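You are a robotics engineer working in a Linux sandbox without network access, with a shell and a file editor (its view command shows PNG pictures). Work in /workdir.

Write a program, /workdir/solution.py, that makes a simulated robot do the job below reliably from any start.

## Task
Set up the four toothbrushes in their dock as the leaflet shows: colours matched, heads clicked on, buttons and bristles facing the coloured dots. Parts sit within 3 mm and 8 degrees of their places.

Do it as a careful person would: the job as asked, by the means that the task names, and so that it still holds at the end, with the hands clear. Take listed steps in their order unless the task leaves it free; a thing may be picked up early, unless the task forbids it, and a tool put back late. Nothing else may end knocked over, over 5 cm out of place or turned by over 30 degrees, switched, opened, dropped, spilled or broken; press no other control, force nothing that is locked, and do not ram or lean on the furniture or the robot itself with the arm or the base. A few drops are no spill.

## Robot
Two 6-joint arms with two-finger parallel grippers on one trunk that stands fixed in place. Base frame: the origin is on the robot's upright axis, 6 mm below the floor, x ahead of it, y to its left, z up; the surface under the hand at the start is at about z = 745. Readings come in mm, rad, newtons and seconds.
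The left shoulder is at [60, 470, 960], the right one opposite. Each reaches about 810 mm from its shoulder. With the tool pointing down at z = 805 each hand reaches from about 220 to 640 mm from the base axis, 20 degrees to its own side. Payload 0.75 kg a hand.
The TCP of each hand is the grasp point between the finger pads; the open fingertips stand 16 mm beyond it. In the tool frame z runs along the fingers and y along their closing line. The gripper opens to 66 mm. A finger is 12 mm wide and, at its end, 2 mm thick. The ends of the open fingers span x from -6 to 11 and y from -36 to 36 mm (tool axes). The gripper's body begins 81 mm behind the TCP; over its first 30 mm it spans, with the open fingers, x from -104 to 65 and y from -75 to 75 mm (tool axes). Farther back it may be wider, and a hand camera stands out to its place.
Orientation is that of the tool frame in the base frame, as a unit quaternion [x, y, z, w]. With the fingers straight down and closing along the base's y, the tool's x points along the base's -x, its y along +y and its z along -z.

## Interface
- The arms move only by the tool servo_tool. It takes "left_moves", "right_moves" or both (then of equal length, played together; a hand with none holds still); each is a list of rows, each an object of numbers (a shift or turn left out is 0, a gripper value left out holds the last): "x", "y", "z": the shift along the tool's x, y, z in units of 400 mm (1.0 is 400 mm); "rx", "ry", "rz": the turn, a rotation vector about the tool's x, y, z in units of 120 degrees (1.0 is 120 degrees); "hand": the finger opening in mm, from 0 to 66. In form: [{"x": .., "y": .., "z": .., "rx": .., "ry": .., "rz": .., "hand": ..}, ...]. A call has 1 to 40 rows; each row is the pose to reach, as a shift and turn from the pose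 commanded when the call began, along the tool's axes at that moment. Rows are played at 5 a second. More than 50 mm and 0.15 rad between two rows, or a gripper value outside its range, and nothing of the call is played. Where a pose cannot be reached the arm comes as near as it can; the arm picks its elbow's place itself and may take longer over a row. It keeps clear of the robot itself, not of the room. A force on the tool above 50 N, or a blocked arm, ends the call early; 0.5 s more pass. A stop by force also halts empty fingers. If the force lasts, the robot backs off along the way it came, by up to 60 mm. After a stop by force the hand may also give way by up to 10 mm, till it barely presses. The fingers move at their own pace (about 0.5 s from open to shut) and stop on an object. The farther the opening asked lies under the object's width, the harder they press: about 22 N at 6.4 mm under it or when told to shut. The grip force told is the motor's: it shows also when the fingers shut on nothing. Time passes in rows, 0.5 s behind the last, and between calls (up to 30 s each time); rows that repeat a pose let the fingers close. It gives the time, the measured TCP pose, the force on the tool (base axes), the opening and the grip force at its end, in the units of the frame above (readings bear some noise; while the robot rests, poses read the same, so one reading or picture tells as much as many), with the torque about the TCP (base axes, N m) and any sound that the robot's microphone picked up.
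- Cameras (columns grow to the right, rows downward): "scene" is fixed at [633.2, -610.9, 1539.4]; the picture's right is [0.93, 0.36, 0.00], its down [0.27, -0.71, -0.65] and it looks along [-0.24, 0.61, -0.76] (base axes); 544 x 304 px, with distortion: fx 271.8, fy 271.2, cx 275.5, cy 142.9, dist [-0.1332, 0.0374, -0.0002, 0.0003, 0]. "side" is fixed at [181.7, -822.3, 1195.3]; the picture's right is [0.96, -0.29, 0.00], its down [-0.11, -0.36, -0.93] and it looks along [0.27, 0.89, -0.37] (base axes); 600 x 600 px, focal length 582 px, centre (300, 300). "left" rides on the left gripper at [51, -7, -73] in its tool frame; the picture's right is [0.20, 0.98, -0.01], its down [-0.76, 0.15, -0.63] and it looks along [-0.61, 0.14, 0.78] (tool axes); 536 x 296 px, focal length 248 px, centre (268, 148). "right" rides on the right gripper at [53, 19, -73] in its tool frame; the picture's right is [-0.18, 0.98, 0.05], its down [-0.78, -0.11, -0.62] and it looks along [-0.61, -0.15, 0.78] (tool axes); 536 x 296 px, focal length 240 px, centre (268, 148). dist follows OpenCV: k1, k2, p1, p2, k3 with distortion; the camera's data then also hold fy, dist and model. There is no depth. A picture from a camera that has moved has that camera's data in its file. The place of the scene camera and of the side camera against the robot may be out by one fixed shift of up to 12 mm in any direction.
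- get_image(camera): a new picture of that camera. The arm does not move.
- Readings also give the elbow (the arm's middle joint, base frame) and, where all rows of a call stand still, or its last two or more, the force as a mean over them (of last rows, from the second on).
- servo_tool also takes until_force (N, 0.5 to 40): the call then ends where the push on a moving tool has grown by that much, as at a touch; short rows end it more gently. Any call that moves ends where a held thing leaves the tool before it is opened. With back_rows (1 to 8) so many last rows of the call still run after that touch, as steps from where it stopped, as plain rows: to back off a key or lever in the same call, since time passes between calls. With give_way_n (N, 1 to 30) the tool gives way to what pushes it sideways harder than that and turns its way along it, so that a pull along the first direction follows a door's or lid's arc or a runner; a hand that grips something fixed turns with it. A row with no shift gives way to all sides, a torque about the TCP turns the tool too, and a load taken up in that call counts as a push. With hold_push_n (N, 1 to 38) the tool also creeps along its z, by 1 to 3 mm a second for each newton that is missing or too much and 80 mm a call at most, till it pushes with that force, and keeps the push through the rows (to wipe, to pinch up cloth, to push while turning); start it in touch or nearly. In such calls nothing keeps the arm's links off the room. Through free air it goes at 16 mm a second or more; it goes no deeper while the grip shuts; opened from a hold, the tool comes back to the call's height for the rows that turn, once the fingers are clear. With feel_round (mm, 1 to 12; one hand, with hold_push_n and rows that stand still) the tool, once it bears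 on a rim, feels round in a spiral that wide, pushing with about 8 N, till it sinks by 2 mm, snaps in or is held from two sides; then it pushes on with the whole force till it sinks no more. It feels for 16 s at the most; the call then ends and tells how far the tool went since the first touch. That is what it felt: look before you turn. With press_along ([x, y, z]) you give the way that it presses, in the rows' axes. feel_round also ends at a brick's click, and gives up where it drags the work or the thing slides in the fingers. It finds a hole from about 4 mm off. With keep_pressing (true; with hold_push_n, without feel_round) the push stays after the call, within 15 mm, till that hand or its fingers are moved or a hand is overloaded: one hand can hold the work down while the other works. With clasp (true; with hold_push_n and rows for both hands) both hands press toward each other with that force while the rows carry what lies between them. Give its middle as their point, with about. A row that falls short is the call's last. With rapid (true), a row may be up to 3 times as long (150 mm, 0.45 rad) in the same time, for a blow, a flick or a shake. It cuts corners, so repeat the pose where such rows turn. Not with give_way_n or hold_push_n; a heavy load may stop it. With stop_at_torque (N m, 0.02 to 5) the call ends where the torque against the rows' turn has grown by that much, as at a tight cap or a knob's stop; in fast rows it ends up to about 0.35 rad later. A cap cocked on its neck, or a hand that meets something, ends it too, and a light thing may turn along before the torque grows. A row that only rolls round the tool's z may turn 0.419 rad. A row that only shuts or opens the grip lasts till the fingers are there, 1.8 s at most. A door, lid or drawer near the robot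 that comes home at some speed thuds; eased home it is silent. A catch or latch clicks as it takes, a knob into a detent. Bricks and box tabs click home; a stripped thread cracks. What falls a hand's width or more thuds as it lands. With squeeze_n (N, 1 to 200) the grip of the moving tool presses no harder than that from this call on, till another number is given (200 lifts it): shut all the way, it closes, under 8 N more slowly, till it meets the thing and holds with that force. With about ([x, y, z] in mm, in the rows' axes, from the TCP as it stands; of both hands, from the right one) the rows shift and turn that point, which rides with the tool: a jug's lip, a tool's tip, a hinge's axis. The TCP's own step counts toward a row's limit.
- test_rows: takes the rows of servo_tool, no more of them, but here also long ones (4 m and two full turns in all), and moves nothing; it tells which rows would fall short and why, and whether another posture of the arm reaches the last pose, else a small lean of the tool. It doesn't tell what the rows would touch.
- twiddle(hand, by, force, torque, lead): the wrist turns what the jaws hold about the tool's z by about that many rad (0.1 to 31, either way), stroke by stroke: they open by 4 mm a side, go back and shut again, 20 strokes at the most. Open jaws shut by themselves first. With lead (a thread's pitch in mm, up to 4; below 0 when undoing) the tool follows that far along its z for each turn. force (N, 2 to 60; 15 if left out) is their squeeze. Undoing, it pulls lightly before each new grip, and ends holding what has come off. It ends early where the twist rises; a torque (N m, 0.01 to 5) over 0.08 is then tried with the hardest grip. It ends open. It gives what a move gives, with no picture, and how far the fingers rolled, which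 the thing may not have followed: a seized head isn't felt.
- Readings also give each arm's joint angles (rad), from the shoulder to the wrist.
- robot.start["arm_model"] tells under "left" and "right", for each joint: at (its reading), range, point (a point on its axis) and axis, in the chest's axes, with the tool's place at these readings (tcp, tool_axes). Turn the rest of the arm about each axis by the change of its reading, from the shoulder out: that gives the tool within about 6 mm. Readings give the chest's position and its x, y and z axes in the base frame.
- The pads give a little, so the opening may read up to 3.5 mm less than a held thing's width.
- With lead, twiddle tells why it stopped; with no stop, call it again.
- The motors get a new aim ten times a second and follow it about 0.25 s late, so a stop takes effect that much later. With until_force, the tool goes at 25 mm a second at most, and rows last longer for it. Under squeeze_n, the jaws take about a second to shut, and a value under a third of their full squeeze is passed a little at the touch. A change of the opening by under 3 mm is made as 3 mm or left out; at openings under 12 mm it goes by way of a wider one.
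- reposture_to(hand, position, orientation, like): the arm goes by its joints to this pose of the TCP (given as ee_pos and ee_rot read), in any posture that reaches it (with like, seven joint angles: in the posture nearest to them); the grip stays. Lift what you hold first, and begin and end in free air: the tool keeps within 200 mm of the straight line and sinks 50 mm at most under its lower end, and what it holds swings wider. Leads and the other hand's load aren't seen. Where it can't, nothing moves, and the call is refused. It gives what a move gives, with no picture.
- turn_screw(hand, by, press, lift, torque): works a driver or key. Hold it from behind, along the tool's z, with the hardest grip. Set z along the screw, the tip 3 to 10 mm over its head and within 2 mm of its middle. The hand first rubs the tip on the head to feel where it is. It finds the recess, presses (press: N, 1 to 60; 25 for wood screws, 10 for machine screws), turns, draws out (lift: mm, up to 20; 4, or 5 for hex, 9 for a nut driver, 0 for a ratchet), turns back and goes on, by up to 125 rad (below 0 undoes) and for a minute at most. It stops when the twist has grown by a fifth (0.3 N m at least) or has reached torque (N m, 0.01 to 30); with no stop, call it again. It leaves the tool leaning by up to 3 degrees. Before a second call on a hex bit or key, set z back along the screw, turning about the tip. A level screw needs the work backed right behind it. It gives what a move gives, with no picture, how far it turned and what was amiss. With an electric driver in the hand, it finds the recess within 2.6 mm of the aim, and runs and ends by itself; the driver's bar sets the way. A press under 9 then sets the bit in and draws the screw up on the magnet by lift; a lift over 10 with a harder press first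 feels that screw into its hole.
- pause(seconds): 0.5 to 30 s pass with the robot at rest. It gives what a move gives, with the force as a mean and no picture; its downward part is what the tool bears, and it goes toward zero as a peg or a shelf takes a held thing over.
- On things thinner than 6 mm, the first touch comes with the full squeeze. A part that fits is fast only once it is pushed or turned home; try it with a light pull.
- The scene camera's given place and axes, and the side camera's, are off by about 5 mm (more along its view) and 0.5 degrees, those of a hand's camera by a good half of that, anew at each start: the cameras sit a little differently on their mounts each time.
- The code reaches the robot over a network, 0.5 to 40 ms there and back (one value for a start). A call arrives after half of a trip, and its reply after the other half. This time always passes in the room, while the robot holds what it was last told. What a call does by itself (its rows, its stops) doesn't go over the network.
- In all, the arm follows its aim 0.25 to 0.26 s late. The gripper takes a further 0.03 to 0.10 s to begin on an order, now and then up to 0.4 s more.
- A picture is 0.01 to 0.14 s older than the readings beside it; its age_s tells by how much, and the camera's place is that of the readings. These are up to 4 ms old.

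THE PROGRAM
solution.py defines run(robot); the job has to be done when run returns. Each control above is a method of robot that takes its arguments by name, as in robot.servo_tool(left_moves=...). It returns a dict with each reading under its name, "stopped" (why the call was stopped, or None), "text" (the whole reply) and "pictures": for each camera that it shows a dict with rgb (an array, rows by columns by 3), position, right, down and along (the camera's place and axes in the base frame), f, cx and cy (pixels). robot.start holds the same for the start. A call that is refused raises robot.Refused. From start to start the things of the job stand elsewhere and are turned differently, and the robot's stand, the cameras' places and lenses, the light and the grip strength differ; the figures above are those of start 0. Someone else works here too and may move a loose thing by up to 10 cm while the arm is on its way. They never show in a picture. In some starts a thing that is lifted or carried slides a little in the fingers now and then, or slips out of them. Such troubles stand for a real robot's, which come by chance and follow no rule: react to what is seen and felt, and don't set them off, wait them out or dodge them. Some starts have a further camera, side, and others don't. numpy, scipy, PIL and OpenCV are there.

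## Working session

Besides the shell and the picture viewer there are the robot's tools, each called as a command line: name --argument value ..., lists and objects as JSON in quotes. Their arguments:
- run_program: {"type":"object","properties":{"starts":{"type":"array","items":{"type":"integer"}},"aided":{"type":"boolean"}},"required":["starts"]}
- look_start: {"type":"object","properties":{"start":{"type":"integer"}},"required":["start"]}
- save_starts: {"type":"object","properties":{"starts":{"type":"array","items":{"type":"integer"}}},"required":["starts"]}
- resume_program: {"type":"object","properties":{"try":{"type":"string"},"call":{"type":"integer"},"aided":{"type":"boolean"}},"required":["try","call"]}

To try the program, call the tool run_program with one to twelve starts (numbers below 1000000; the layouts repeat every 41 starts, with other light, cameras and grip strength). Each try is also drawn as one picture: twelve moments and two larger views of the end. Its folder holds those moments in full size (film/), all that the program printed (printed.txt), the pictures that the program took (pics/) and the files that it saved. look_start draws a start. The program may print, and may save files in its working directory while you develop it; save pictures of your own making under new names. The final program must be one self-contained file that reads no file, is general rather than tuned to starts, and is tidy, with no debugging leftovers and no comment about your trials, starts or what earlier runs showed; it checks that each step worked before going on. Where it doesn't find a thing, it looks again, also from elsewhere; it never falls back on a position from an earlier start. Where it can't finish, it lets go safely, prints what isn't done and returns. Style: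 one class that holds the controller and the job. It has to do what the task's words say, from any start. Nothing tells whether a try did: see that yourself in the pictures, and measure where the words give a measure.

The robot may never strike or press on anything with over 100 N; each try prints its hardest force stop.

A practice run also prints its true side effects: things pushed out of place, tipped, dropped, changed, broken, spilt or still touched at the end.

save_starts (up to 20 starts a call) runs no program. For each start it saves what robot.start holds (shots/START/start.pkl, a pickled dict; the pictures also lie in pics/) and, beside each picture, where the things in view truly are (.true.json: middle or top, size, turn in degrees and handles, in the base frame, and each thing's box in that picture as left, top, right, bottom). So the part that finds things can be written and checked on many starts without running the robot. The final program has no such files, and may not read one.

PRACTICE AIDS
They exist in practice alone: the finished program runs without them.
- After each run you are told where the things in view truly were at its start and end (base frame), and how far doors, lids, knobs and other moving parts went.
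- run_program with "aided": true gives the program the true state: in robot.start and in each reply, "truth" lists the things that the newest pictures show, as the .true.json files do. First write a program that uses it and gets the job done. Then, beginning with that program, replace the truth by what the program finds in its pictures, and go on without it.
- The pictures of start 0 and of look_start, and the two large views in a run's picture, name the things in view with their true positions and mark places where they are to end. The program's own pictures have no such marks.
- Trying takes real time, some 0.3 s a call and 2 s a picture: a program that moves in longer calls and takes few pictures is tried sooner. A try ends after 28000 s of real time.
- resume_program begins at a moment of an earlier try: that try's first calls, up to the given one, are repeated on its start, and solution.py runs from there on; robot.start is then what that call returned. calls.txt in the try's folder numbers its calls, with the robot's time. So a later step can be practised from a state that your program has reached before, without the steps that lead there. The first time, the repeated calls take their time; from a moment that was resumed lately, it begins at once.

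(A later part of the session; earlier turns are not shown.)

run_program --starts '[4115,5864,5773,8222,2681,1433,10007,11213,12419,13627,14831,16033]'

```text
start 4115: the program ran to its end; ended at 1680 s after 752 calls; force stops 0; side effects: none; picture: runs/033_start4115/film.png
truly, at the start (base frame, mm): toothbrush dock middle [505.0, 133.0, 764.0], turned 58.0 degrees; pink toothbrush handle middle [256.0, 453.0, 828.0], turned -32.0 degrees; pink marker ring middle [359.0, 188.0, 754.0], turned -104.0 degrees; blue toothbrush handle middle [292.0, 236.0, 828.0], turned -81.0 degrees; blue marker ring middle [287.0, -203.0, 754.0], turned 178.0 degrees; green toothbrush handle middle [646.0, 288.0, 828.0], turned -54.0 degrees; green marker ring middle [382.0, 81.0, 754.0], turned -26.0 degrees; purple toothbrush handle middle [594.0, 483.0, 828.0], turned -72.0 degrees; purple marker ring middle [406.0, -72.0, 754.0], turned -5.0 degrees; brush head middle [539.0, -105.0, 795.0], turned -84.0 degrees; brush head middle [540.0, -145.0, 795.0], turned -115.0 degrees; brush head middle [512.0, -186.0, 795.0], turned -111.0 degrees; brush head middle [507.0, -233.0, 795.0], turned -111.0 degrees; brush head holder middle [516.0, -180.0, 761.0], turned -111.0 degrees; leaflet middle [775.0, -106.0, 891.0], turned -87.0 degrees
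truly, at the end (base frame, mm): toothbrush dock middle [505.0, 133.0, 764.0], turned 58.0 degrees; pink toothbrush handle middle [445.0, 52.0, 839.0], turned 58.0 degrees; pink marker ring middle [445.0, 52.0, 892.0], turned 168.0 degrees; blue toothbrush handle middle [480.0, 108.0, 839.0], turned 60.0 degrees; blue marker ring middle [480.0, 108.0, 892.0], turned 121.0 degrees; green toothbrush handle middle [515.0, 166.0, 839.0], turned 55.0 degrees; green marker ring middle [516.0, 166.0, 892.0], turned -54.0 degrees; purple toothbrush handle middle [552.0, 223.0, 839.0], turned 58.0 degrees; purple marker ring middle [552.0, 223.0, 892.0], turned -56.0 degrees; brush head middle [517.0, 165.0, 934.0], turned 58.0 degrees; brush head middle [554.0, 222.0, 934.0], turned 57.0 degrees; brush head middle [482.0, 107.0, 934.0], turned 58.0 degrees; brush head middle [447.0, 50.0, 934.0], turned 58.0 degrees
All four toothbrushes are set up.

start 5864: the program ran to its end; ended at 1348 s after 635 calls; force stops 0; side effects: none; picture: runs/033_start5864/film.png
truly, at the start (base frame, mm): toothbrush dock middle [470.0, 208.0, 756.0], turned -164.0 degrees; pink toothbrush handle middle [429.0, 320.0, 814.0], turned -78.0 degrees; pink marker ring middle [449.0, 126.0, 746.0], turned 50.0 degrees; blue toothbrush handle middle [286.0, 216.0, 814.0], turned -104.0 degrees; blue marker ring middle [276.0, -159.0, 746.0], turned 32.0 degrees; green toothbrush handle middle [541.0, 335.0, 814.0], turned -104.0 degrees; green marker ring middle [430.0, 75.0, 746.0], turned 179.0 degrees; purple toothbrush handle middle [529.0, 392.0, 814.0], turned -83.0 degrees; purple marker ring middle [549.0, -115.0, 746.0], turned 134.0 degrees; brush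 head middle [428.0, -25.0, 785.0], turned -124.0 degrees; brush head middle [411.0, -70.0, 785.0], turned -105.0 degrees; brush head middle [382.0, -91.0, 785.0], turned -98.0 degrees; brush head middle [378.0, -143.0, 785.0], turned -103.0 degrees; brush head holder middle [405.0, -85.0, 754.0], turned -107.0 degrees; leaflet middle [696.0, -114.0, 880.0], turned -90.0 degrees
truly, at the end (base frame, mm): toothbrush dock middle [470.0, 208.0, 756.0], turned -164.0 degrees; pink toothbrush handle middle [561.0, 227.0, 824.0], turned -165.0 degrees; pink marker ring middle [561.0, 227.0, 873.0], turned -100.0 degrees; blue toothbrush handle middle [501.0, 208.0, 824.0], turned -163.0 degrees; blue marker ring middle [501.0, 208.0, 873.0], turned 134.0 degrees; green toothbrush handle middle [443.0, 192.0, 824.0], turned -165.0 degrees; green marker ring middle [443.0, 192.0, 873.0], turned 33.0 degrees; purple toothbrush handle middle [383.0, 175.0, 824.0], turned -162.0 degrees; purple marker ring middle [384.0, 174.0, 873.0], turned 126.0 degrees; brush head middle [560.0, 229.0, 912.0], turned -165.0 degrees; brush head middle [443.0, 194.0, 912.0], turned -164.0 degrees; brush head middle [501.0, 210.0, 912.0], turned -163.0 degrees; brush head middle [383.0, 177.0, 912.0], turned -163.0 degrees
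All four toothbrushes are set up.

start 5773: the program ran to its end; ended at 1738 s after 770 calls; force stops 0; side effects: none; picture: runs/033_start5773/film.png
truly, at the start (base frame, mm): toothbrush dock middle [418.0, -10.0, 763.0], turned 101.0 degrees; pink toothbrush handle middle [352.0, 268.0, 827.0], turned -22.0 degrees; pink marker ring middle [363.0, -268.0, 751.0], turned -84.0 degrees; blue toothbrush handle middle [501.0, 212.0, 827.0], turned -84.0 degrees; blue marker ring middle [238.0, -137.0, 751.0], turned 159.0 degrees; green toothbrush handle middle [415.0, 312.0, 827.0], turned -44.0 degrees; green marker ring middle [421.0, -355.0, 751.0], turned 54.0 degrees; purple toothbrush handle middle [296.0, 103.0, 827.0], turned -156.0 degrees; purple marker ring middle [329.0, -202.0, 751.0], turned -8.0 degrees; brush head middle [515.0, -242.0, 794.0], turned -95.0 degrees; brush head middle [511.0, -302.0, 794.0], turned -106.0 degrees; brush head middle [503.0, -329.0, 794.0], turned -102.0 degrees; brush head middle [521.0, -387.0, 794.0], turned -98.0 degrees; brush head holder middle [521.0, -327.0, 760.0], turned -94.0 degrees; leaflet middle [713.0, -215.0, 879.0], turned -91.0 degrees
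truly, at the end (base frame, mm): toothbrush dock middle [418.0, -10.0, 763.0], turned 101.0 degrees; pink toothbrush handle middle [430.0, -113.0, 839.0], turned 101.0 degrees; pink marker ring middle [429.0, -113.0, 893.0], turned 14.0 degrees; blue toothbrush handle middle [417.0, -45.0, 839.0], turned 101.0 degrees; blue marker ring middle [417.0, -45.0, 893.0], turned -36.0 degrees; green toothbrush handle middle [404.0, 22.0, 839.0], turned 100.0 degrees; green marker ring middle [404.0, 22.0, 893.0], turned 100.0 degrees; purple toothbrush handle middle [391.0, 89.0, 839.0], turned 100.0 degrees; purple marker ring middle [391.0, 89.0, 893.0], turned 45.0 degrees; brush head middle [419.0, -44.0, 936.0], turned 100.0 degrees; brush head middle [432.0, -113.0, 937.0], turned 102.0 degrees; brush head middle [394.0, 90.0, 936.0], turned 101.0 degrees; brush head middle [406.0, 23.0, 936.0], turned 100.0 degrees; brush head holder middle [522.0, -327.0, 760.0], turned -95.0 degrees
Setback: the green ring isn't where it was.
All four toothbrushes are set up.

start 8222: the program ran to its end; ended at 1510 s after 703 calls; force stops 0; side effects: none; picture: runs/033_start8222/film.png
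truly, at the start (base frame, mm): toothbrush dock middle [448.0, 204.0, 765.0], turned -6.0 degrees; pink toothbrush handle middle [513.0, 362.0, 830.0], turned -33.0 degrees; pink marker ring middle [490.0, -41.0, 753.0], turned -162.0 degrees; blue toothbrush handle middle [347.0, 502.0, 830.0], turned -108.0 degrees; blue marker ring middle [453.0, 130.0, 753.0], turned 91.0 degrees; green toothbrush handle middle [327.0, 352.0, 830.0], turned -73.0 degrees; green marker ring middle [470.0, -320.0, 753.0], turned -157.0 degrees; purple toothbrush handle middle [302.0, 393.0, 830.0], turned -60.0 degrees; purple marker ring middle [405.0, -39.0, 753.0], turned -146.0 degrees; brush head middle [525.0, -142.0, 797.0], turned -107.0 degrees; brush head middle [517.0, -185.0, 797.0], turned -96.0 degrees; brush head middle [518.0, -231.0, 797.0], turned -106.0 degrees; brush head middle [542.0, -273.0, 797.0], turned -85.0 degrees; brush head holder middle [535.0, -227.0, 761.0], turned -88.0 degrees; leaflet middle [688.0, -126.0, 888.0], turned -87.0 degrees
truly, at the end (base frame, mm): toothbrush dock middle [448.0, 204.0, 765.0], turned -6.0 degrees; pink toothbrush handle middle [345.0, 224.0, 842.0], turned -6.0 degrees; pink marker ring middle [345.0, 224.0, 897.0], turned 133.0 degrees; blue toothbrush handle middle [413.0, 216.0, 842.0], turned -7.0 degrees; blue marker ring middle [413.0, 216.0, 897.0], turned 24.0 degrees; green toothbrush handle middle [484.0, 209.0, 842.0], turned -6.0 degrees; green marker ring middle [484.0, 209.0, 897.0], turned 21.0 degrees; purple toothbrush handle middle [554.0, 201.0, 842.0], turned -6.0 degrees; purple marker ring middle [553.0, 201.0, 897.0], turned -165.0 degrees; brush head middle [413.0, 214.0, 942.0],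 turned -6.0 degrees; brush head middle [345.0, 222.0, 942.0], turned -7.0 degrees; brush head middle [483.0, 207.0, 942.0], turned -6.0 degrees; brush head middle [553.0, 199.0, 942.0], turned -6.0 degrees
All four toothbrushes are set up.

start 2681: the program ran to its end; ended at 1443 s after 677 calls; force stops 0; side effects: none; picture: runs/033_start2681/film.png
truly, at the start (base frame, mm): toothbrush dock middle [479.0, 5.0, 757.0], turned 139.0 degrees; pink toothbrush handle middle [271.0, 284.0, 819.0], turned -56.0 degrees; pink marker ring middle [424.0, -230.0, 747.0], turned -149.0 degrees; blue toothbrush handle middle [326.0, 174.0, 819.0], turned -135.0 degrees; blue marker ring middle [391.0, -176.0, 747.0], turned -105.0 degrees; green toothbrush handle middle [561.0, 342.0, 819.0], turned -108.0 degrees; green marker ring middle [377.0, -289.0, 747.0], turned 162.0 degrees; purple toothbrush handle middle [522.0, 285.0, 819.0], turned -112.0 degrees; purple marker ring middle [328.0, -327.0, 747.0], turned 10.0 degrees; brush head middle [567.0, -188.0, 787.0], turned -116.0 degrees; brush head middle [550.0, -266.0, 787.0], turned -103.0 degrees; brush head middle [532.0, -304.0, 787.0], turned -105.0 degrees; brush head middle [524.0, -338.0, 787.0], turned -85.0 degrees; brush head holder middle [539.0, -270.0, 754.0], turned -107.0 degrees
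truly, at the end (base frame, mm): toothbrush dock middle [479.0, 5.0, 757.0], turned 138.0 degrees; pink toothbrush handle middle [548.0, -66.0, 830.0], turned 138.0 degrees; pink marker ring middle [548.0, -66.0, 882.0], turned 112.0 degrees; blue toothbrush handle middle [498.0, -22.0, 830.0], turned 141.0 degrees; blue marker ring middle [498.0, -23.0, 882.0], turned -167.0 degrees; green toothbrush handle middle [450.0, 21.0, 830.0], turned 138.0 degrees; green marker ring middle [449.0, 21.0, 882.0], turned 89.0 degrees; purple toothbrush handle middle [399.0, 64.0, 830.0], turned 138.0 degrees; purple marker ring middle [399.0, 64.0, 882.0], turned -71.0 degrees; brush head middle [401.0, 66.0, 924.0], turned 137.0 degrees; brush head middle [451.0, 22.0, 924.0], turned 137.0 degrees; brush head middle [500.0, -21.0, 924.0], turned 138.0 degrees; brush head middle [549.0, -65.0, 924.0], turned 137.0 degrees
All four toothbrushes are set up.

start 1433: the program ran to its end; ended at 1505 s after 723 calls; force stops 0; side effects: none; picture: runs/033_start1433/film.png
truly, at the start (base frame, mm): toothbrush dock middle [467.0, 185.0, 763.0], turned -92.0 degrees; pink toothbrush handle middle [440.0, 499.0, 830.0], turned -100.0 degrees; pink marker ring middle [461.0, -141.0, 752.0], turned -178.0 degrees; blue toothbrush handle middle [535.0, 474.0, 830.0], turned -138.0 degrees; blue marker ring middle [361.0, -156.0, 752.0], turned 114.0 degrees; green toothbrush handle middle [376.0, 283.0, 830.0], turned -75.0 degrees; green marker ring middle [617.0, -252.0, 752.0], turned -40.0 degrees; purple toothbrush handle middle [582.0, 402.0, 830.0], turned -88.0 degrees; purple marker ring middle [341.0, 219.0, 752.0], turned 148.0 degrees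; brush head middle [564.0, -41.0, 796.0], turned -92.0 degrees; brush head middle [562.0, -73.0, 796.0], turned -123.0 degrees; brush head middle [563.0, -128.0, 796.0], turned -108.0 degrees; brush head middle [539.0, -208.0, 796.0], turned -135.0 degrees
truly, at the end (base frame, mm): toothbrush dock middle [467.0, 185.0, 763.0], turned -92.0 degrees; pink toothbrush handle middle [480.0, 291.0, 842.0], turned -92.0 degrees; pink marker ring middle [479.0, 290.0, 899.0], turned 104.0 degrees; blue toothbrush handle middle [477.0, 221.0, 842.0], turned -92.0 degrees; blue marker ring middle [477.0, 220.0, 899.0], turned 41.0 degrees; green toothbrush handle middle [474.0, 149.0, 842.0], turned -92.0 degrees; green marker ring middle [474.0, 149.0, 899.0], turned 82.0 degrees; purple toothbrush handle middle [471.0, 77.0, 842.0], turned -91.0 degrees; purple marker ring middle [471.0, 77.0, 899.0], turned 90.0 degrees; brush head middle [477.0, 291.0, 944.0], turned -92.0 degrees; brush head middle [475.0, 221.0, 944.0], turned -92.0 degrees; brush head middle [471.0, 150.0, 944.0], turned -92.0 degrees; brush head middle [469.0, 77.0, 944.0], turned -92.0 degrees
Setback: the head has turned in the fingers.
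All four toothbrushes are set up.

start 10007: the program ran to its end; ended at 1567 s after 729 calls; force stops 0; side effects: none; picture: runs/033_start10007/film.png
truly, at the start (base frame, mm): toothbrush dock middle [468.0, 106.0, 751.0], turned 8.0 degrees; pink toothbrush handle middle [288.0, 405.0, 814.0], turned -62.0 degrees; pink marker ring middle [280.0, -242.0, 740.0], turned 71.0 degrees; blue toothbrush handle middle [398.0, 503.0, 814.0], turned -125.0 degrees; blue marker ring middle [535.0, -254.0, 740.0], turned -162.0 degrees; green toothbrush handle middle [369.0, 277.0, 814.0], turned -50.0 degrees; green marker ring middle [320.0, -230.0, 740.0], turned -112.0 degrees; purple toothbrush handle middle [509.0, 287.0, 814.0], turned -72.0 degrees; purple marker ring middle [315.0, -80.0, 740.0], turned 4.0 degrees; brush head middle [444.0, -11.0, 782.0], turned -84.0 degrees; brush head middle [447.0, -92.0, 782.0], turned -69.0 degrees; brush head middle [449.0, -123.0, 782.0], turned -80.0 degrees; brush head middle [454.0, -184.0, 782.0], turned -78.0 degrees; brush head holder middle [455.0, -105.0, 748.0], turned -80.0 degrees
truly, at the end (base frame, mm): toothbrush dock middle [468.0, 106.0, 751.0], turned 8.0 degrees; pink toothbrush handle middle [366.0, 102.0, 826.0], turned 7.0 degrees; pink marker ring middle [366.0, 102.0, 879.0], turned 16.0 degrees; blue toothbrush handle middle [433.0, 110.0, 826.0], turned 8.0 degrees; blue marker ring middle [433.0, 110.0, 879.0], turned 180.0 degrees; green toothbrush handle middle [501.0, 119.0, 826.0], turned 8.0 degrees; green marker ring middle [501.0, 120.0, 879.0], turned 179.0 degrees; purple toothbrush handle middle [568.0, 129.0, 826.0], turned 7.0 degrees; purple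 marker ring middle [568.0, 129.0, 879.0], turned 25.0 degrees; brush head middle [501.0, 117.0, 922.0], turned 7.0 degrees; brush head middle [433.0, 108.0, 922.0], turned 9.0 degrees; brush head middle [367.0, 100.0, 922.0], turned 8.0 degrees; brush head middle [568.0, 127.0, 922.0], turned 8.0 degrees
All four toothbrushes are set up.

start 11213: the program ran to its end; ended at 1607 s after 747 calls; force stops 0; side effects: none; picture: runs/033_start11213/film.png
truly, at the start (base frame, mm): toothbrush dock middle [581.0, 24.0, 750.0], turned -177.0 degrees; pink toothbrush handle middle [567.0, 226.0, 816.0], turned -35.0 degrees; pink marker ring middle [337.0, -36.0, 738.0], turned -116.0 degrees; blue toothbrush handle middle [445.0, 360.0, 816.0], turned -137.0 degrees; blue marker ring middle [411.0, -301.0, 738.0], turned 115.0 degrees; green toothbrush handle middle [485.0, 173.0, 816.0], turned -86.0 degrees; green marker ring middle [494.0, -180.0, 738.0], turned 20.0 degrees; purple toothbrush handle middle [500.0, 296.0, 816.0], turned -148.0 degrees; purple marker ring middle [348.0, -405.0, 738.0], turned -162.0 degrees; brush head middle [609.0, -225.0, 782.0], turned -122.0 degrees; brush head middle [615.0, -291.0, 782.0], turned -125.0 degrees; brush head middle [590.0, -338.0, 782.0], turned -89.0 degrees; brush head middle [575.0, -385.0, 782.0], turned -123.0 degrees; brush head holder middle [592.0, -315.0, 746.0], turned -111.0 degrees
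truly, at the end (base frame, mm): toothbrush dock middle [581.0, 24.0, 750.0], turned -177.0 degrees; pink toothbrush handle middle [687.0, 23.0, 828.0], turned -178.0 degrees; pink marker ring middle [687.0, 23.0, 884.0], turned -85.0 degrees; blue toothbrush handle middle [618.0, 17.0, 828.0], turned -178.0 degrees; blue marker ring middle [618.0, 17.0, 884.0], turned -141.0 degrees; green toothbrush handle middle [546.0, 14.0, 828.0], turned -176.0 degrees; green marker ring middle [545.0, 14.0, 884.0], turned 97.0 degrees; purple toothbrush handle middle [475.0, 9.0, 828.0], turned -176.0 degrees; purple marker ring middle [475.0, 8.0, 884.0], turned -30.0 degrees; brush head middle [618.0, 19.0, 929.0], turned -178.0 degrees; brush head middle [475.0, 11.0, 929.0], turned -177.0 degrees; brush head middle [546.0, 16.0, 929.0], turned -177.0 degrees; brush head middle [687.0, 25.0, 929.0], turned -179.0 degrees
All four toothbrushes are set up.

start 12419: the program ran to its end; ended at 1748 s after 788 calls; force stops 0; side effects: none; picture: runs/033_start12419/film.png
truly, at the start (base frame, mm): toothbrush dock middle [577.0, 155.0, 746.0], turned 9.0 degrees; pink toothbrush handle middle [395.0, 284.0, 807.0], turned -14.0 degrees; pink marker ring middle [375.0, 57.0, 735.0], turned -127.0 degrees; blue toothbrush handle middle [253.0, 345.0, 807.0], turned -157.0 degrees; blue marker ring middle [548.0, 25.0, 735.0], turned 49.0 degrees; green toothbrush handle middle [519.0, 400.0, 807.0], turned -64.0 degrees; green marker ring middle [449.0, -19.0, 735.0], turned -117.0 degrees; purple toothbrush handle middle [593.0, 302.0, 807.0], turned -135.0 degrees; purple marker ring middle [524.0, -420.0, 735.0], turned 25.0 degrees; brush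 head middle [517.0, -63.0, 776.0], turned -111.0 degrees; brush head middle [499.0, -118.0, 776.0], turned -106.0 degrees; brush head middle [474.0, -162.0, 776.0], turned -102.0 degrees; brush head middle [437.0, -231.0, 776.0], turned -122.0 degrees; brush head holder middle [476.0, -146.0, 744.0], turned -118.0 degrees
truly, at the end (base frame, mm): toothbrush dock middle [577.0, 156.0, 746.0], turned 9.0 degrees; pink toothbrush handle middle [480.0, 148.0, 818.0], turned 10.0 degrees; pink marker ring middle [479.0, 148.0, 869.0], turned 39.0 degrees; blue toothbrush handle middle [543.0, 159.0, 818.0], turned 9.0 degrees; blue marker ring middle [543.0, 159.0, 869.0], turned -46.0 degrees; green toothbrush handle middle [608.0, 168.0, 818.0], turned 10.0 degrees; green marker ring middle [608.0, 168.0, 869.0], turned -92.0 degrees; purple toothbrush handle middle [672.0, 178.0, 818.0], turned 10.0 degrees; purple marker ring middle [672.0, 178.0, 869.0], turned -118.0 degrees; brush head middle [543.0, 157.0, 910.0], turned 9.0 degrees; brush head middle [480.0, 145.0, 910.0], turned 9.0 degrees; brush head middle [609.0, 166.0, 910.0], turned 10.0 degrees; brush head middle [673.0, 176.0, 910.0], turned 11.0 degrees
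All four toothbrushes are set up.

start 13627: the program ran to its end; ended at 1832 s after 822 calls; force stops 0; side effects: none; picture: runs/033_start13627/film.png
truly, at the start (base frame, mm): toothbrush dock middle [505.0, 133.0, 764.0], turned 58.0 degrees; pink toothbrush handle middle [256.0, 453.0, 828.0], turned -32.0 degrees; pink marker ring middle [359.0, 188.0, 754.0], turned -104.0 degrees; blue toothbrush handle middle [292.0, 236.0, 828.0], turned -81.0 degrees; blue marker ring middle [287.0, -203.0, 754.0], turned 178.0 degrees; green toothbrush handle middle [646.0, 288.0, 828.0], turned -54.0 degrees; green marker ring middle [382.0, 81.0, 754.0], turned -26.0 degrees; purple toothbrush handle middle [594.0, 483.0, 828.0], turned -72.0 degrees; purple marker ring middle [406.0, -72.0, 754.0], turned -5.0 degrees; brush head middle [539.0, -105.0, 795.0], turned -84.0 degrees; brush head middle [540.0, -145.0, 795.0], turned -115.0 degrees; brush head middle [512.0, -186.0, 795.0], turned -111.0 degrees; brush head middle [507.0, -233.0, 795.0], turned -111.0 degrees; brush head holder middle [516.0, -180.0, 761.0], turned -111.0 degrees
truly, at the end (base frame, mm): toothbrush dock middle [505.0, 133.0, 764.0], turned 58.0 degrees; pink toothbrush handle middle [445.0, 51.0, 839.0], turned 58.0 degrees; pink marker ring middle [445.0, 52.0, 892.0], turned 134.0 degrees; blue toothbrush handle middle [481.0, 108.0, 839.0], turned 59.0 degrees; green toothbrush handle middle [516.0, 165.0, 839.0], turned 62.0 degrees; green marker ring middle [516.0, 164.0, 892.0], turned -106.0 degrees; purple toothbrush handle middle [552.0, 223.0, 839.0], turned 57.0 degrees; purple marker ring middle [551.0, 223.0, 892.0], turned 17.0 degrees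; brush head middle [518.0, 164.0, 935.0], turned 56.0 degrees; brush head middle [554.0, 222.0, 935.0], turned 58.0 degrees; brush head middle [483.0, 107.0, 934.0], turned 58.0 degrees; brush head middle [447.0, 50.0, 934.0], turned 58.0 degrees
All four toothbrushes are set up.

start 14831: the program ran to its end; ended at 1650 s after 789 calls; force stops 0; side effects: none; picture: runs/033_start14831/film.png
truly, at the start (base frame, mm): toothbrush dock middle [439.0, 55.0, 750.0], turned -118.0 degrees; pink toothbrush handle middle [507.0, 243.0, 812.0], turned -50.0 degrees; pink marker ring middle [394.0, -144.0, 739.0], turned -125.0 degrees; blue toothbrush handle middle [379.0, 250.0, 812.0], turned -93.0 degrees; blue marker ring middle [397.0, -221.0, 739.0], turned -140.0 degrees; green toothbrush handle middle [276.0, 257.0, 812.0], turned -38.0 degrees; green marker ring middle [458.0, -152.0, 739.0], turned 28.0 degrees; purple toothbrush handle middle [518.0, 428.0, 812.0], turned -109.0 degrees; purple marker ring middle [566.0, -133.0, 739.0], turned -152.0 degrees; brush head middle [444.0, -255.0, 780.0], turned -84.0 degrees; brush head middle [460.0, -298.0, 780.0], turned -85.0 degrees; brush head middle [496.0, -355.0, 780.0], turned -65.0 degrees; brush head middle [497.0, -404.0, 780.0], turned -90.0 degrees; brush head holder middle [483.0, -342.0, 747.0], turned -70.0 degrees
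truly, at the end (base frame, mm): toothbrush dock middle [439.0, 55.0, 750.0], turned -118.0 degrees; pink toothbrush handle middle [494.0, 138.0, 823.0], turned -118.0 degrees; pink marker ring middle [494.0, 139.0, 875.0], turned 63.0 degrees; blue toothbrush handle middle [461.0, 81.0, 823.0], turned -119.0 degrees; blue marker ring middle [461.0, 81.0, 875.0], turned -22.0 degrees; green toothbrush handle middle [431.0, 23.0, 823.0], turned -121.0 degrees; green marker ring middle [431.0, 23.0, 875.0], turned 87.0 degrees; purple toothbrush handle middle [400.0, -36.0, 823.0], turned -116.0 degrees; purple marker ring middle [400.0, -35.0, 875.0], turned 171.0 degrees; brush head middle [492.0, 139.0, 917.0], turned -117.0 degrees; brush head middle [398.0, -35.0, 917.0], turned -119.0 degrees; brush head middle [459.0, 82.0, 917.0], turned -117.0 degrees; brush head middle [429.0, 23.0, 917.0], turned -117.0 degrees; brush head holder middle [484.0, -342.0, 747.0], turned -70.0 degrees
Setback: the hands can't get the purple handle to its seat.
Setback: the hands can't get the purple handle to its seat.
Setback: the hands can't get the purple handle to its seat.
All four toothbrushes are set up.

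start 16033: the program ran to its end; ended at 1512 s after 722 calls; force stops 0; side effects: none; picture: runs/033_start16033/film.png
truly, at the start (base frame, mm): toothbrush dock middle [377.0, 134.0, 756.0], turned -105.0 degrees; pink toothbrush handle middle [498.0, 287.0, 816.0], turned -56.0 degrees; pink marker ring middle [284.0, -44.0, 746.0], turned -43.0 degrees; blue toothbrush handle middle [378.0, 456.0, 816.0], turned -121.0 degrees; blue marker ring middle [367.0, -368.0, 746.0], turned 156.0 degrees; green toothbrush handle middle [297.0, 553.0, 816.0], turned -81.0 degrees; green marker ring middle [404.0, -256.0, 746.0], turned 46.0 degrees; purple toothbrush handle middle [232.0, 331.0, 816.0], turned -80.0 degrees; purple marker ring middle [533.0, -214.0, 746.0], turned 81.0 degrees; brush head middle [418.0, -63.0, 785.0], turned -25.0 degrees; brush head middle [444.0, -88.0, 785.0], turned -27.0 degrees; brush head middle [441.0, -132.0, 785.0], turned -70.0 degrees; brush head middle [498.0, -163.0, 785.0], turned -47.0 degrees; brush head holder middle [447.0, -111.0, 754.0], turned -57.0 degrees; leaflet middle [706.0, 16.0, 873.0], turned -92.0 degrees
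truly, at the end (base frame, mm): toothbrush dock middle [377.0, 134.0, 756.0], turned -105.0 degrees; pink toothbrush handle middle [408.0, 223.0, 826.0], turned -100.0 degrees; pink marker ring middle [409.0, 223.0, 876.0], turned 129.0 degrees; blue toothbrush handle middle [393.0, 161.0, 826.0], turned -104.0 degrees; blue marker ring middle [393.0, 162.0, 876.0], turned -26.0 degrees; green toothbrush handle middle [377.0, 101.0, 826.0], turned -105.0 degrees; green marker ring middle [377.0, 101.0, 876.0], turned -79.0 degrees; purple toothbrush handle middle [361.0, 40.0, 826.0], turned -108.0 degrees; purple marker ring middle [361.0, 40.0, 876.0], turned 0.0 degrees; brush head middle [375.0, 101.0, 916.0], turned -106.0 degrees; brush head middle [391.0, 162.0, 916.0], turned -105.0 degrees; brush head middle [406.0, 223.0, 916.0], turned -105.0 degrees; brush head middle [359.0, 41.0, 916.0], turned -105.0 degrees
All four toothbrushes are set up.
```

View /workdir/runs/033_start13627/film.png

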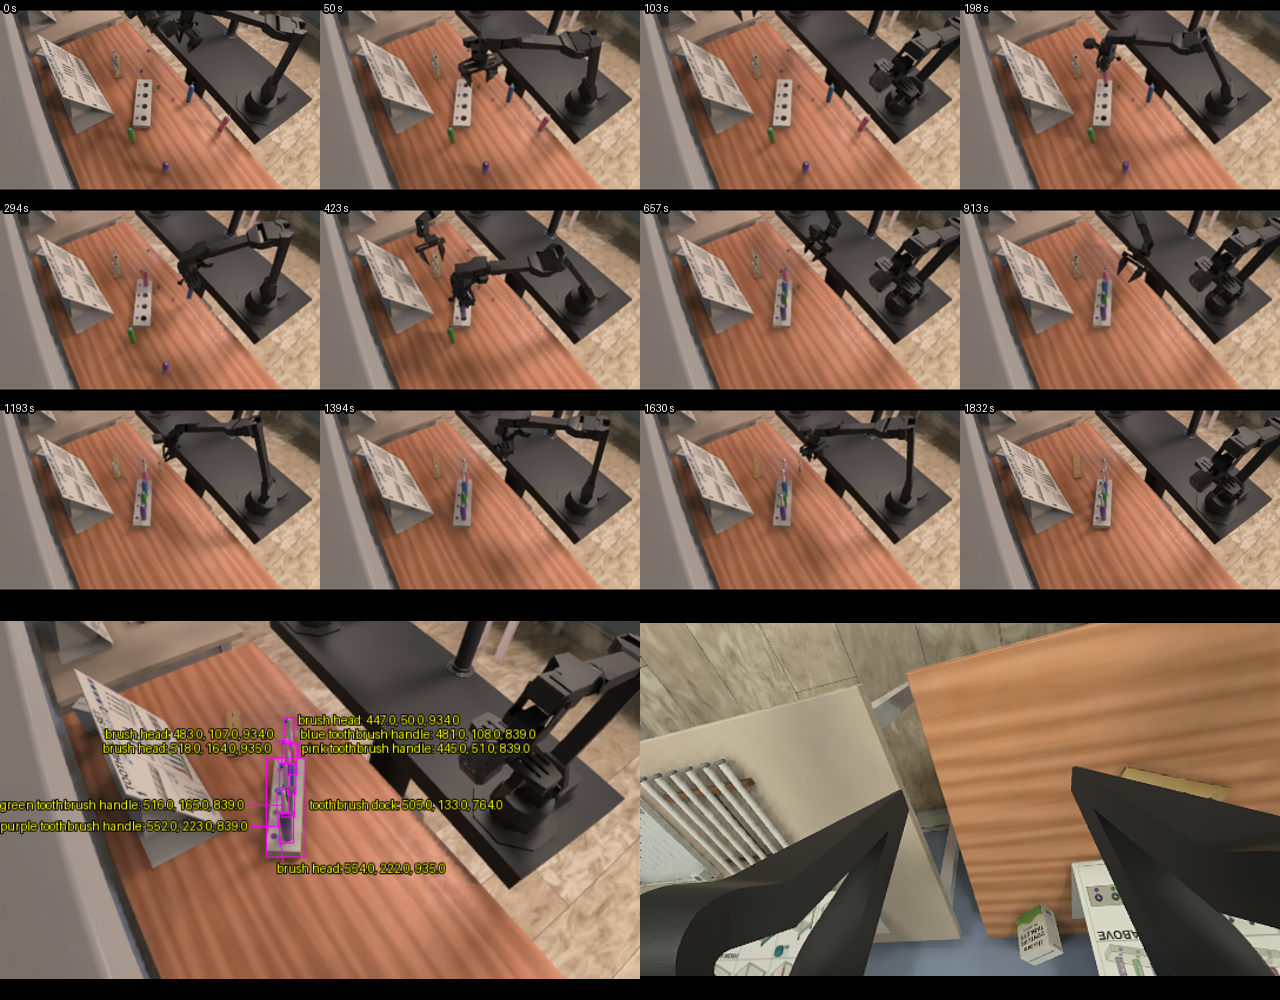

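```bash
cd /workdir && ls runs/033_start13627 runs/033_start13627/film; ls runs/033_start13627/pics | tail -n 24; cat mt.py; for d in runs/033_*; do echo $d; cat $d/printed.txt | tail -n 4; done
```

```text
runs/033_start13627:
calls.txt
film
film.png
pics
printed.txt
solution.py

runs/033_start13627/film:
00_0s.png
01_50s.png
02_103s.png
03_198s.png
04_294s.png
05_423s.png
06_657s.png
07_913s.png
08_1193s.png
09_1394s.png
10_1630s.png
11_1832s.png
819_left.json
819_left.png
820_right.json
820_right.png
824_left.json
824_left.png
826_left.json
826_left.png
847_left.json
847_left.png
850_right.json
850_right.png
852_right.json
852_right.png
856_left.json
856_left.png
858_left.json
858_left.png
870_left.json
870_left.png
875_right.json
875_right.png
877_right.json
877_right.png
import sys, glob, cv2, numpy as np
run = sys.argv[1]; ims = []
for n in sys.argv[2:]:
    f = glob.glob(f'runs/{run}/pics/{int(n):03d}_*.png')[0]
    im = cv2.resize(cv2.imread(f), (402, 222), interpolation=cv2.INTER_AREA); cv2.putText(im, f.split('/')[-1][:-4], (4, 16), 0, .55, (0, 255, 255), 2); ims.append(im)
while len(ims) % 3: ims.append(0 * ims[0])
cv2.imwrite('tmp/m.png', np.vstack([np.hstack(ims[i:i + 3]) for i in range(0, len(ims), 3)]))
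runs/033_start10007
All four toothbrushes are set up.
runs/033_start11213
All four toothbrushes are set up.
runs/033_start12419
All four toothbrushes are set up.
runs/033_start13627
All four toothbrushes are set up.
runs/033_start1433
Setback: the head has turned in the fingers.
All four toothbrushes are set up.
runs/033_start14831
Setback: the hands can't get the purple handle to its seat.
Setback: the hands can't get the purple handle to its seat.
Setback: the hands can't get the purple handle to its seat.
All four toothbrushes are set up.
runs/033_start16033
All four toothbrushes are set up.
runs/033_start2681
All four toothbrushes are set up.
runs/033_start4115
All four toothbrushes are set up.
runs/033_start5773
Setback: the green ring isn't where it was.
All four toothbrushes are set up.
runs/033_start5864
All four toothbrushes are set up.
runs/033_start8222
All four toothbrushes are set up.
```

```bash
cd /workdir && python3 - <<'E'
import cv2, numpy as np, glob
ims=[]
for n in (850,852,856,858,870,875):
    f=glob.glob(f'runs/033_start13627/pics/{n}_*.png')[0]
    im=cv2.imread(f); im=cv2.resize(im,None,fx=1.3,fy=1.3,interpolation=cv2.INTER_CUBIC); cv2.putText(im,f.split('/')[-1],(4,16),0,.55,(0,255,255),2); ims.append(im)
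h=min(i.shape[0] for i in ims); w=min(i.shape[1] for i in ims); ims=[i[:h,:w] for i in ims]
cv2.imwrite('tmp/m2.png',np.vstack([np.hstack(ims[i:i+2]) for i in range(0,6,2)]))
E
```

```text
(no output)
```

View /workdir/tmp/m2.png

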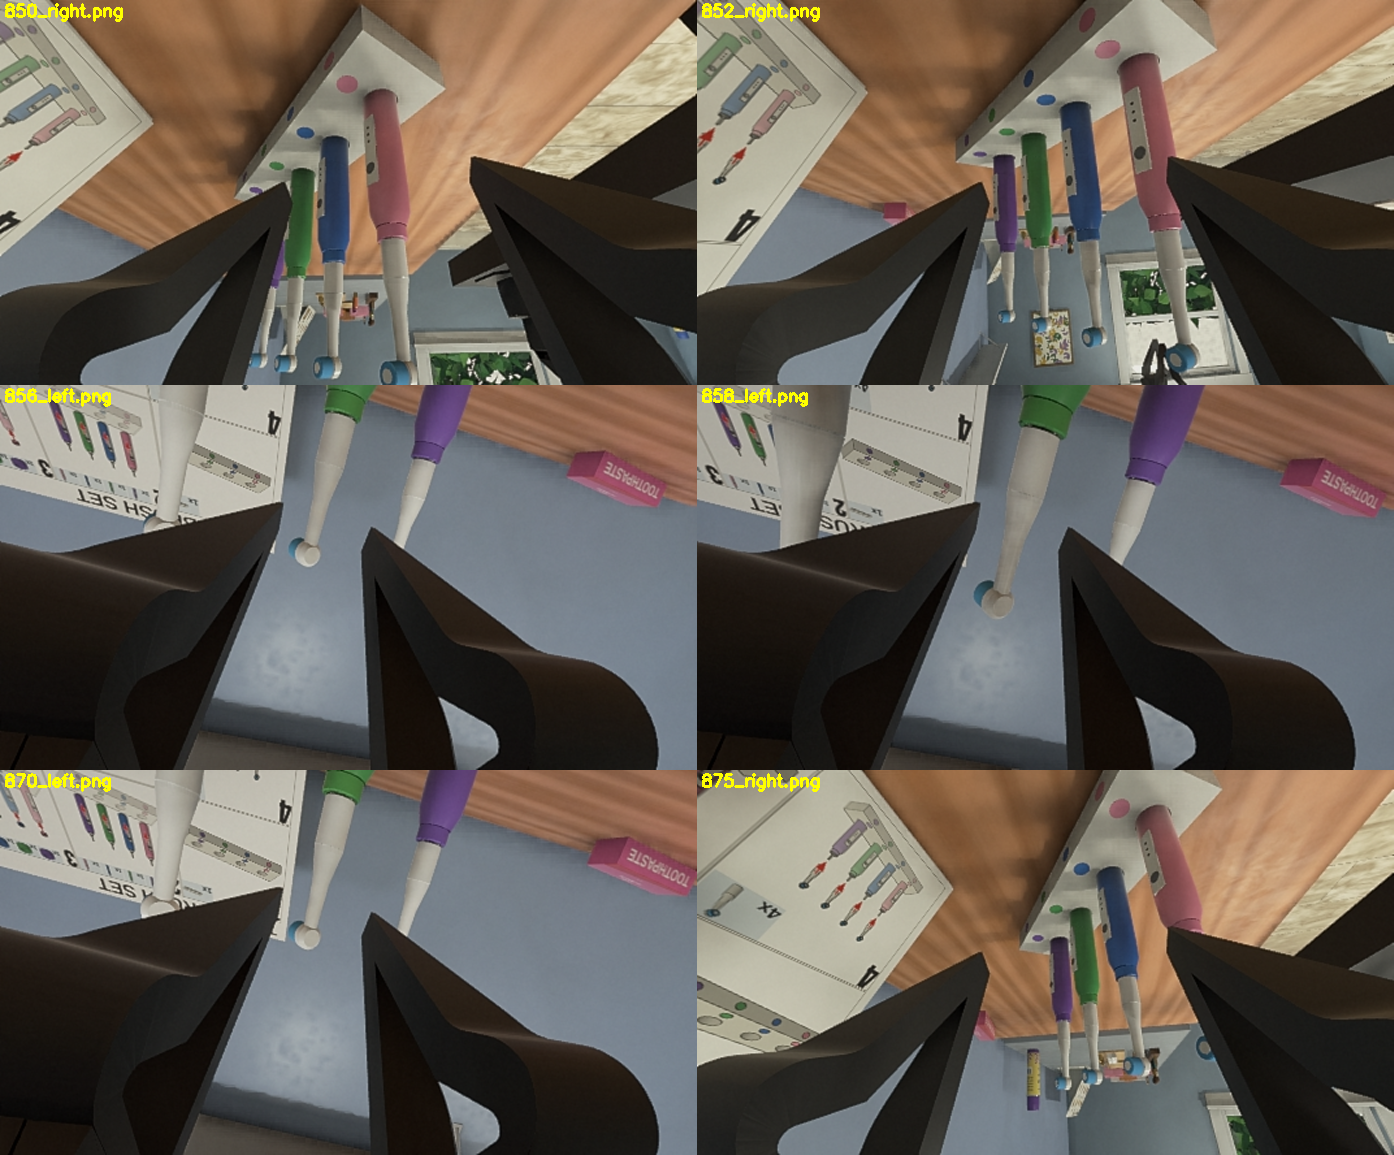

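```bash
cd /workdir && head -n 3 runs/033_start4115/calls.txt | cut -c1-300; for d in runs/033_*; do echo "$d: $(grep -ci 'thud' $d/calls.txt) thud, $(grep -ci 'held thing' $d/calls.txt) left-tool, $(grep -ci 'click\|snap' $d/calls.txt) click, $(grep -ci 'stopped' $d/calls.txt) stopped, $(grep -ci 'refus' $d/calls.txt) refused; same file: $(cmp -s $d/solution.py solution.py && echo yes || echo no)"; done; cat runs/033_*/calls.txt | sed -E 's/[0-9.]+/N/g' | cut -c1-160 | sort | uniq -c | sort -rn | head -n 20; echo; grep -n '^import\|^from\|^class \|^def run\|open(\|imwrite\|truth\|pickle\|print(' solution.py; grep -n -i '\bstart [0-9]\|trial\|debug\|todo\|earlier run' solution.py
```

```text
1 0.8 s reposture_to
2 1.5 s reposture_to
3 7.9 s servo_tool
runs/033_start10007: 0 thud, 0 left-tool, 0 click, 0 stopped, 0 refused; same file: yes
runs/033_start11213: 0 thud, 0 left-tool, 0 click, 0 stopped, 0 refused; same file: yes
runs/033_start12419: 0 thud, 0 left-tool, 0 click, 0 stopped, 0 refused; same file: yes
runs/033_start13627: 0 thud, 0 left-tool, 0 click, 0 stopped, 0 refused; same file: yes
runs/033_start1433: 0 thud, 0 left-tool, 0 click, 0 stopped, 0 refused; same file: yes
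runs/033_start14831: 0 thud, 0 left-tool, 0 click, 0 stopped, 0 refused; same file: yes
runs/033_start16033: 0 thud, 0 left-tool, 0 click, 0 stopped, 0 refused; same file: yes
runs/033_start2681: 0 thud, 0 left-tool, 0 click, 0 stopped, 0 refused; same file: yes
runs/033_start4115: 0 thud, 0 left-tool, 0 click, 0 stopped, 0 refused; same file: yes
runs/033_start5773: 0 thud, 0 left-tool, 0 click, 0 stopped, 0 refused; same file: yes
runs/033_start5864: 0 thud, 0 left-tool, 0 click, 0 stopped, 0 refused; same file: yes
runs/033_start8222: 0 thud, 0 left-tool, 0 click, 0 stopped, 0 refused; same file: yes
   6736 N N s servo_tool
   2087 N N s get_image
     34 N N s reposture_to

7:from contextlib import suppress
8:from itertools import permutations, product
9:from types import SimpleNamespace
11:import cv2
12:import numpy as np
13:from numpy.linalg import inv, norm
14:from scipy.sparse.csgraph import dijkstra
15:from scipy.spatial import ConvexHull
16:from scipy.spatial.transform import Rotation
492:class Setback(Exception):
496:class ToothbrushJob:
1929:            print(f"Setback: {setback}.")
1947:        print("Not done: " + ", ".join(undone) + "." if undone else "All four toothbrushes are set up.")
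1950:def run(robot):
```

```bash
cd /workdir && sed -n 1,70p solution.py; tail -n 130 solution.py
```

```text
"""Sets up four toothbrushes in their dock: first the handles, then the marker rings, then the heads.

The hand cameras follow the outlines of the parts. One Kalman filter holds the errors of both arms, the
height of the table, the size of the set and the pose of every part. Poses are 4 x 4 matrices in the base
frame, moved up so that the table top is at z = 0. A part's z is its axis and its front faces along its -y.
"""
from contextlib import suppress
from itertools import permutations, product
from types import SimpleNamespace

import cv2
import numpy as np
from numpy.linalg import inv, norm
from scipy.sparse.csgraph import dijkstra
from scipy.spatial import ConvexHull
from scipy.spatial.transform import Rotation

DEG = np.pi / 180

# The arms.
SIDE = {"left": -1.0, "right": 1.0}
OTHER = {"left": "right", "right": "left"}
SHOULDER = {"left": (60.0, 470.0, 960.0), "right": (60.0, -470.0, 960.0)}
UPPER_ARM, UPPER_ARM_BEND, FOREARM, HAND_LENGTH = 305.853, 0.19595, 300.0, 199.7
JOINT_LOW = np.array([-2.0, -1.5, 0.4, -2.3, 0.2, -2.97])
JOINT_HIGH = np.array([2.0, 1.21, 2.95, 2.3, 2.15, 2.97])
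STIFFNESS = np.array([43.0, 230.0, 430.0, 80.0, 85.0, 10.0]) * 1000  # N mm / rad

# The filter's state: per arm its joint zeros, base and camera mount; the table; the size; six numbers a thing.
ARM_DOUBT = np.r_[np.array([0.8, 0.6, 0.6, 2.6, 1.5, 2.8]) * DEG, 4, 4, 4, 0.4 * DEG, 0.4 * DEG, 0,
                  3, 3, 3.5, 0.3 * DEG, 0.3 * DEG, 0.3 * DEG]
ARM_SLOT = {"left": 0, "right": 18}
TABLE, SIZE, FIRST_THING = 36, 37, 38

# Colours, as logarithms of red / green and blue / green against white.
PINK, BLUE, GREEN, PURPLE, WHITE, WOOD, DARK, PLAIN = range(8)
COLOUR_NAMES = ("pink", "blue", "green", "purple")
HUES = np.array([[0.34, 0.14], [-0.41, 0.43], [-0.51, -0.44], [0.27, 0.55]])
BRISTLE_HUE = np.array([-0.38, 0.19])

# The parts at size 1. A profile lists (radius, height, colour of the stretch up to the next point).
DOCK_HALF, DOCK_TOP, PITCH = np.array([138.0, 40.0]), 30.0, 66.0
HOLE_Y, HOLE_RADIUS, HOLE_FLOOR, DOT_Y, DOT_RADIUS = 8.0, 14.2, 11.0, -24.0, 8.0
RING_SEAT, HEAD_SEAT, SHAFT_TOP = 124.0, 133.0, 154.0
PANEL_HALF, PANEL_Y, PANEL_Z, BUTTON_Z, BUTTON_RADIUS = 5.4, -14.3, (41.0, 97.0), 85.0, 4.2
BRUSH_Z, HOLDER_TOP = 68.3, 8.5
PROFILES = {
    "handle": np.array([(0, 0, PINK), (12, 0, PINK), (13.5, 2, PINK), (13.5, 100, PINK), (12.9, 114, PINK),
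                        (9.5, 124, PINK), (5.5, 124, WHITE), (5.5, 131.8, WHITE), (4.4, 133, WHITE),
                        (2, 133, PLAIN), (2, 152.8, PLAIN), (1.2, 154, PLAIN), (0, 154, PLAIN)]),
    "ring": np.array([(6.6, 0, PINK), (8.6, 0, PINK), (9.2, 0.6, PINK), (9.2, 8.1, PINK), (8.6, 8.7, PINK),
                      (6.6, 8.7, PINK), (6.05, 8, PINK), (6.05, 0.7, PINK), (6.6, 0, PINK)]),
    "head": np.array([(0, 0, WHITE), (6.3, 0, WHITE), (7.12, 1, WHITE), (7.12, 10, WHITE), (7.02, 23, WHITE),
                      (4.05, 41, WHITE), (3.4, 64, WHITE), (0, 64, WHITE)]),
    "brush": np.array([(0, -4, WHITE), (5, -4, WHITE), (6.65, -2, WHITE), (6.65, 2.2, WHITE), (6.05, 2.2, BLUE),
                       (6.05, 10.5, BLUE), (4.9, 11.9, BLUE), (3, 11.9, WHITE), (0, 11.9, WHITE)]),
}
RADIUS = {kind: profile[:, 0].max() for kind, profile in PROFILES.items()}
HEIGHT = {"dock": DOCK_TOP, "handle": SHAFT_TOP, "ring": 8.7, "head": 75.0}
EXTENT = {"dock": 146.0, "handle": 80.0, "ring": 12.0, "head": 41.0}


def shift(x=0.0, y=0.0, z=0.0):
    offset = np.stack(np.broadcast_arrays(x, y, z), -1)
    pose = np.tile(np.eye(4), offset.shape[:-1] + (1, 1))
    pose[..., :3, 3] = offset
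    return pose


def turn(axis, angle):
            self.grip(hand, 0)
            if self.opening(hand) < 3:
                self.forget(self.held(hand))
        load = self.held(hand)
        if load and self.clearance(hand, self.joints(hand)[None], self.opening(hand), self.obstacles(load), load) < 15:
            self.slide(hand, shift(z=35) @ self.tool(hand))
        elif not load and self.reaching[hand]:
            self.draw_back(hand)
        if self.crowded(hand, self.joints(hand)):
            self.park(hand)

    # ---- The job ----

    def on(self, base, kind):
        return next((thing for thing in self.known() if thing.parent is base and thing.kind == kind), None)

    def misturns(self, thing):
        """How far a part is turned from facing the dots, and the handle too if it is a head that has clicked on."""
        parts = (thing, thing.parent) if thing.clicked and thing.parent else (thing,)
        return np.array([yaw_of(inv(self.pose(self.dock)) @ self.pose(part)) for part in parts])

    def is_seated(self, thing):
        if thing is None or thing.parent in (None, *SIDE):
            return False
        off = (self.pose(thing.parent) @ self.seat(thing, thing.parent) - self.pose(thing))[:3, 3]
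        return norm(off) < 2.6 and (thing.clicked or thing.kind != "head")

    def is_askew(self, thing):
        """Whether turning a part would make it face the dots better. A whole toothbrush is turned by its head."""
        if thing.kind == "ring" or self.on(thing, "head"):
            return False
        degrees = self.misturns(thing) / DEG
        allowed = 4 if thing.kind == "handle" and not self.on(thing, "ring") else 5.5
        return abs(degrees).max() > allowed and abs(degrees.mean()) > 1.5

    def is_done(self, thing):
        return self.is_seated(thing) and (thing.kind == "ring" or abs(self.misturns(thing)[0]) < 8 * DEG)

    def tasks(self):
        """The parts that are due, each with its base. Far seats go first, since the hand leans over the nearer ones."""
        dock = self.pose(self.dock)
        handles = sorted(self.handles, key=lambda handle: -norm(outward(dock @ self.seat(handle, self.dock))))
        bare = [handle for handle in handles if handle.parent is self.dock and not self.on(handle, "head")]
        ringed = [handle for handle in bare if self.is_seated(self.on(handle, "ring"))]
        for tasks in ([(handle, self.dock) for handle in handles],
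                      [(self.rings[handle.colour], handle) for handle in bare],
                      [(head, head.parent) for head in self.heads if head.parent],
                      [(head, handle) for handle in ringed[:1] for head in self.heads if not head.parent]):
            tasks = [(thing, base) for thing, base in tasks if thing.rest is not None and thing.tries < MOST_TRIES
                     and (not self.is_seated(thing) or self.is_askew(thing))]
            if tasks:
                return tasks
        return []

    def next_step(self, tasks):
        """The carry to begin with. Where the parts that are due are hemmed in, it takes a neighbour aside."""
        steps = []
        for thing, base in tasks:
            steps.append(self.plan(thing, base))
            if thing.kind != "head" and steps[-1].first < 2:
                return steps[-1]
        best = min(steps, key=lambda step: step.cost)
        loose = [part for part in self.known()[1:] if part is not best.thing and not part.parent and part.tries < 2]
        alone = self.plan(best.thing, best.aim, loose) if best.first > 3 else best
        if alone.first < best.first - 1.5:
            tool, bodies = (self.pose(best.thing) @ alone.grasp)[None], fingers(OPENING[best.thing.kind]) + HAND_BODY
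            for other in sorted(loose, key=lambda other: body_gaps(tool, bodies, self.beads(other))[0])[:3]:
                aside = self.plan(other, None)
                if aside.first < 3:
                    return aside
        if best.cost == np.inf:
            best.thing.tries += 4
            best.thing.misses += 3
            raise Setback(f"the hands can't get the {best.thing.name} to its seat")
        return best

    def advance(self):
        """Does the next piece of work. Tells whether there was any."""
        load = self.held("left") or self.held("right")
        unchecked = [handle for handle in self.handles if handle.parent is self.dock and not handle.checked]
        tasks = self.tasks() if self.dock.rest is not None else []
        unsure = [handle for handle in unchecked if self.turn_doubt(handle) > 2 and not self.on(handle, "ring")]
        stuck = [head for head, _ in tasks if head.pushed and not head.clicked and not self.is_askew(head)]
        missing = [thing for thing in self.things if thing.rest is None or thing.misses > 2]
        searches = min((thing.searches for thing in missing if thing.tries < MOST_TRIES), default=MOST_SEARCHES)
        if load:
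            self.put(load)
        elif searches < (2 if tasks else MOST_SEARCHES):
            self.find_everything()
        elif unsure:
            self.inspect(unsure[0])
        elif stuck:
            self.press_home(stuck[0])
        elif tasks:
            step = self.next_step(tasks)
            self.pick(step)
        elif unchecked:
            self.inspect(unchecked[0])
        else:
            return False
        return True

    def attempt(self, action, *arguments):
        """Gives what an action gives, or None after a setback."""
        try:
            return action(*arguments)
        except (Setback, self.robot.Refused, np.linalg.LinAlgError) as setback:
            print(f"Setback: {setback}.")
            return None

    def run(self):
        self.take_over()
        for _ in range(150):
            going = self.attempt(self.advance)
            if going is False or self.surveys > 24:
                break
            for hand in SIDE if going is None else ():
                self.attempt(self.back_off, hand)
        for hand in SIDE:
            if self.held(hand):
                self.attempt(self.let_go, hand)
            self.attempt(self.park, hand)
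        undone = [f"the {kind} of the {COLOUR_NAMES[handle.colour]} toothbrush" for handle in self.handles
                  for kind in ("handle", "ring", "head")
                  if not self.is_done(handle if kind == "handle" else self.on(handle, kind))]
        print("Not done: " + ", ".join(undone) + "." if undone else "All four toothbrushes are set up.")


def run(robot):
    ToothbrushJob(robot).run()
```

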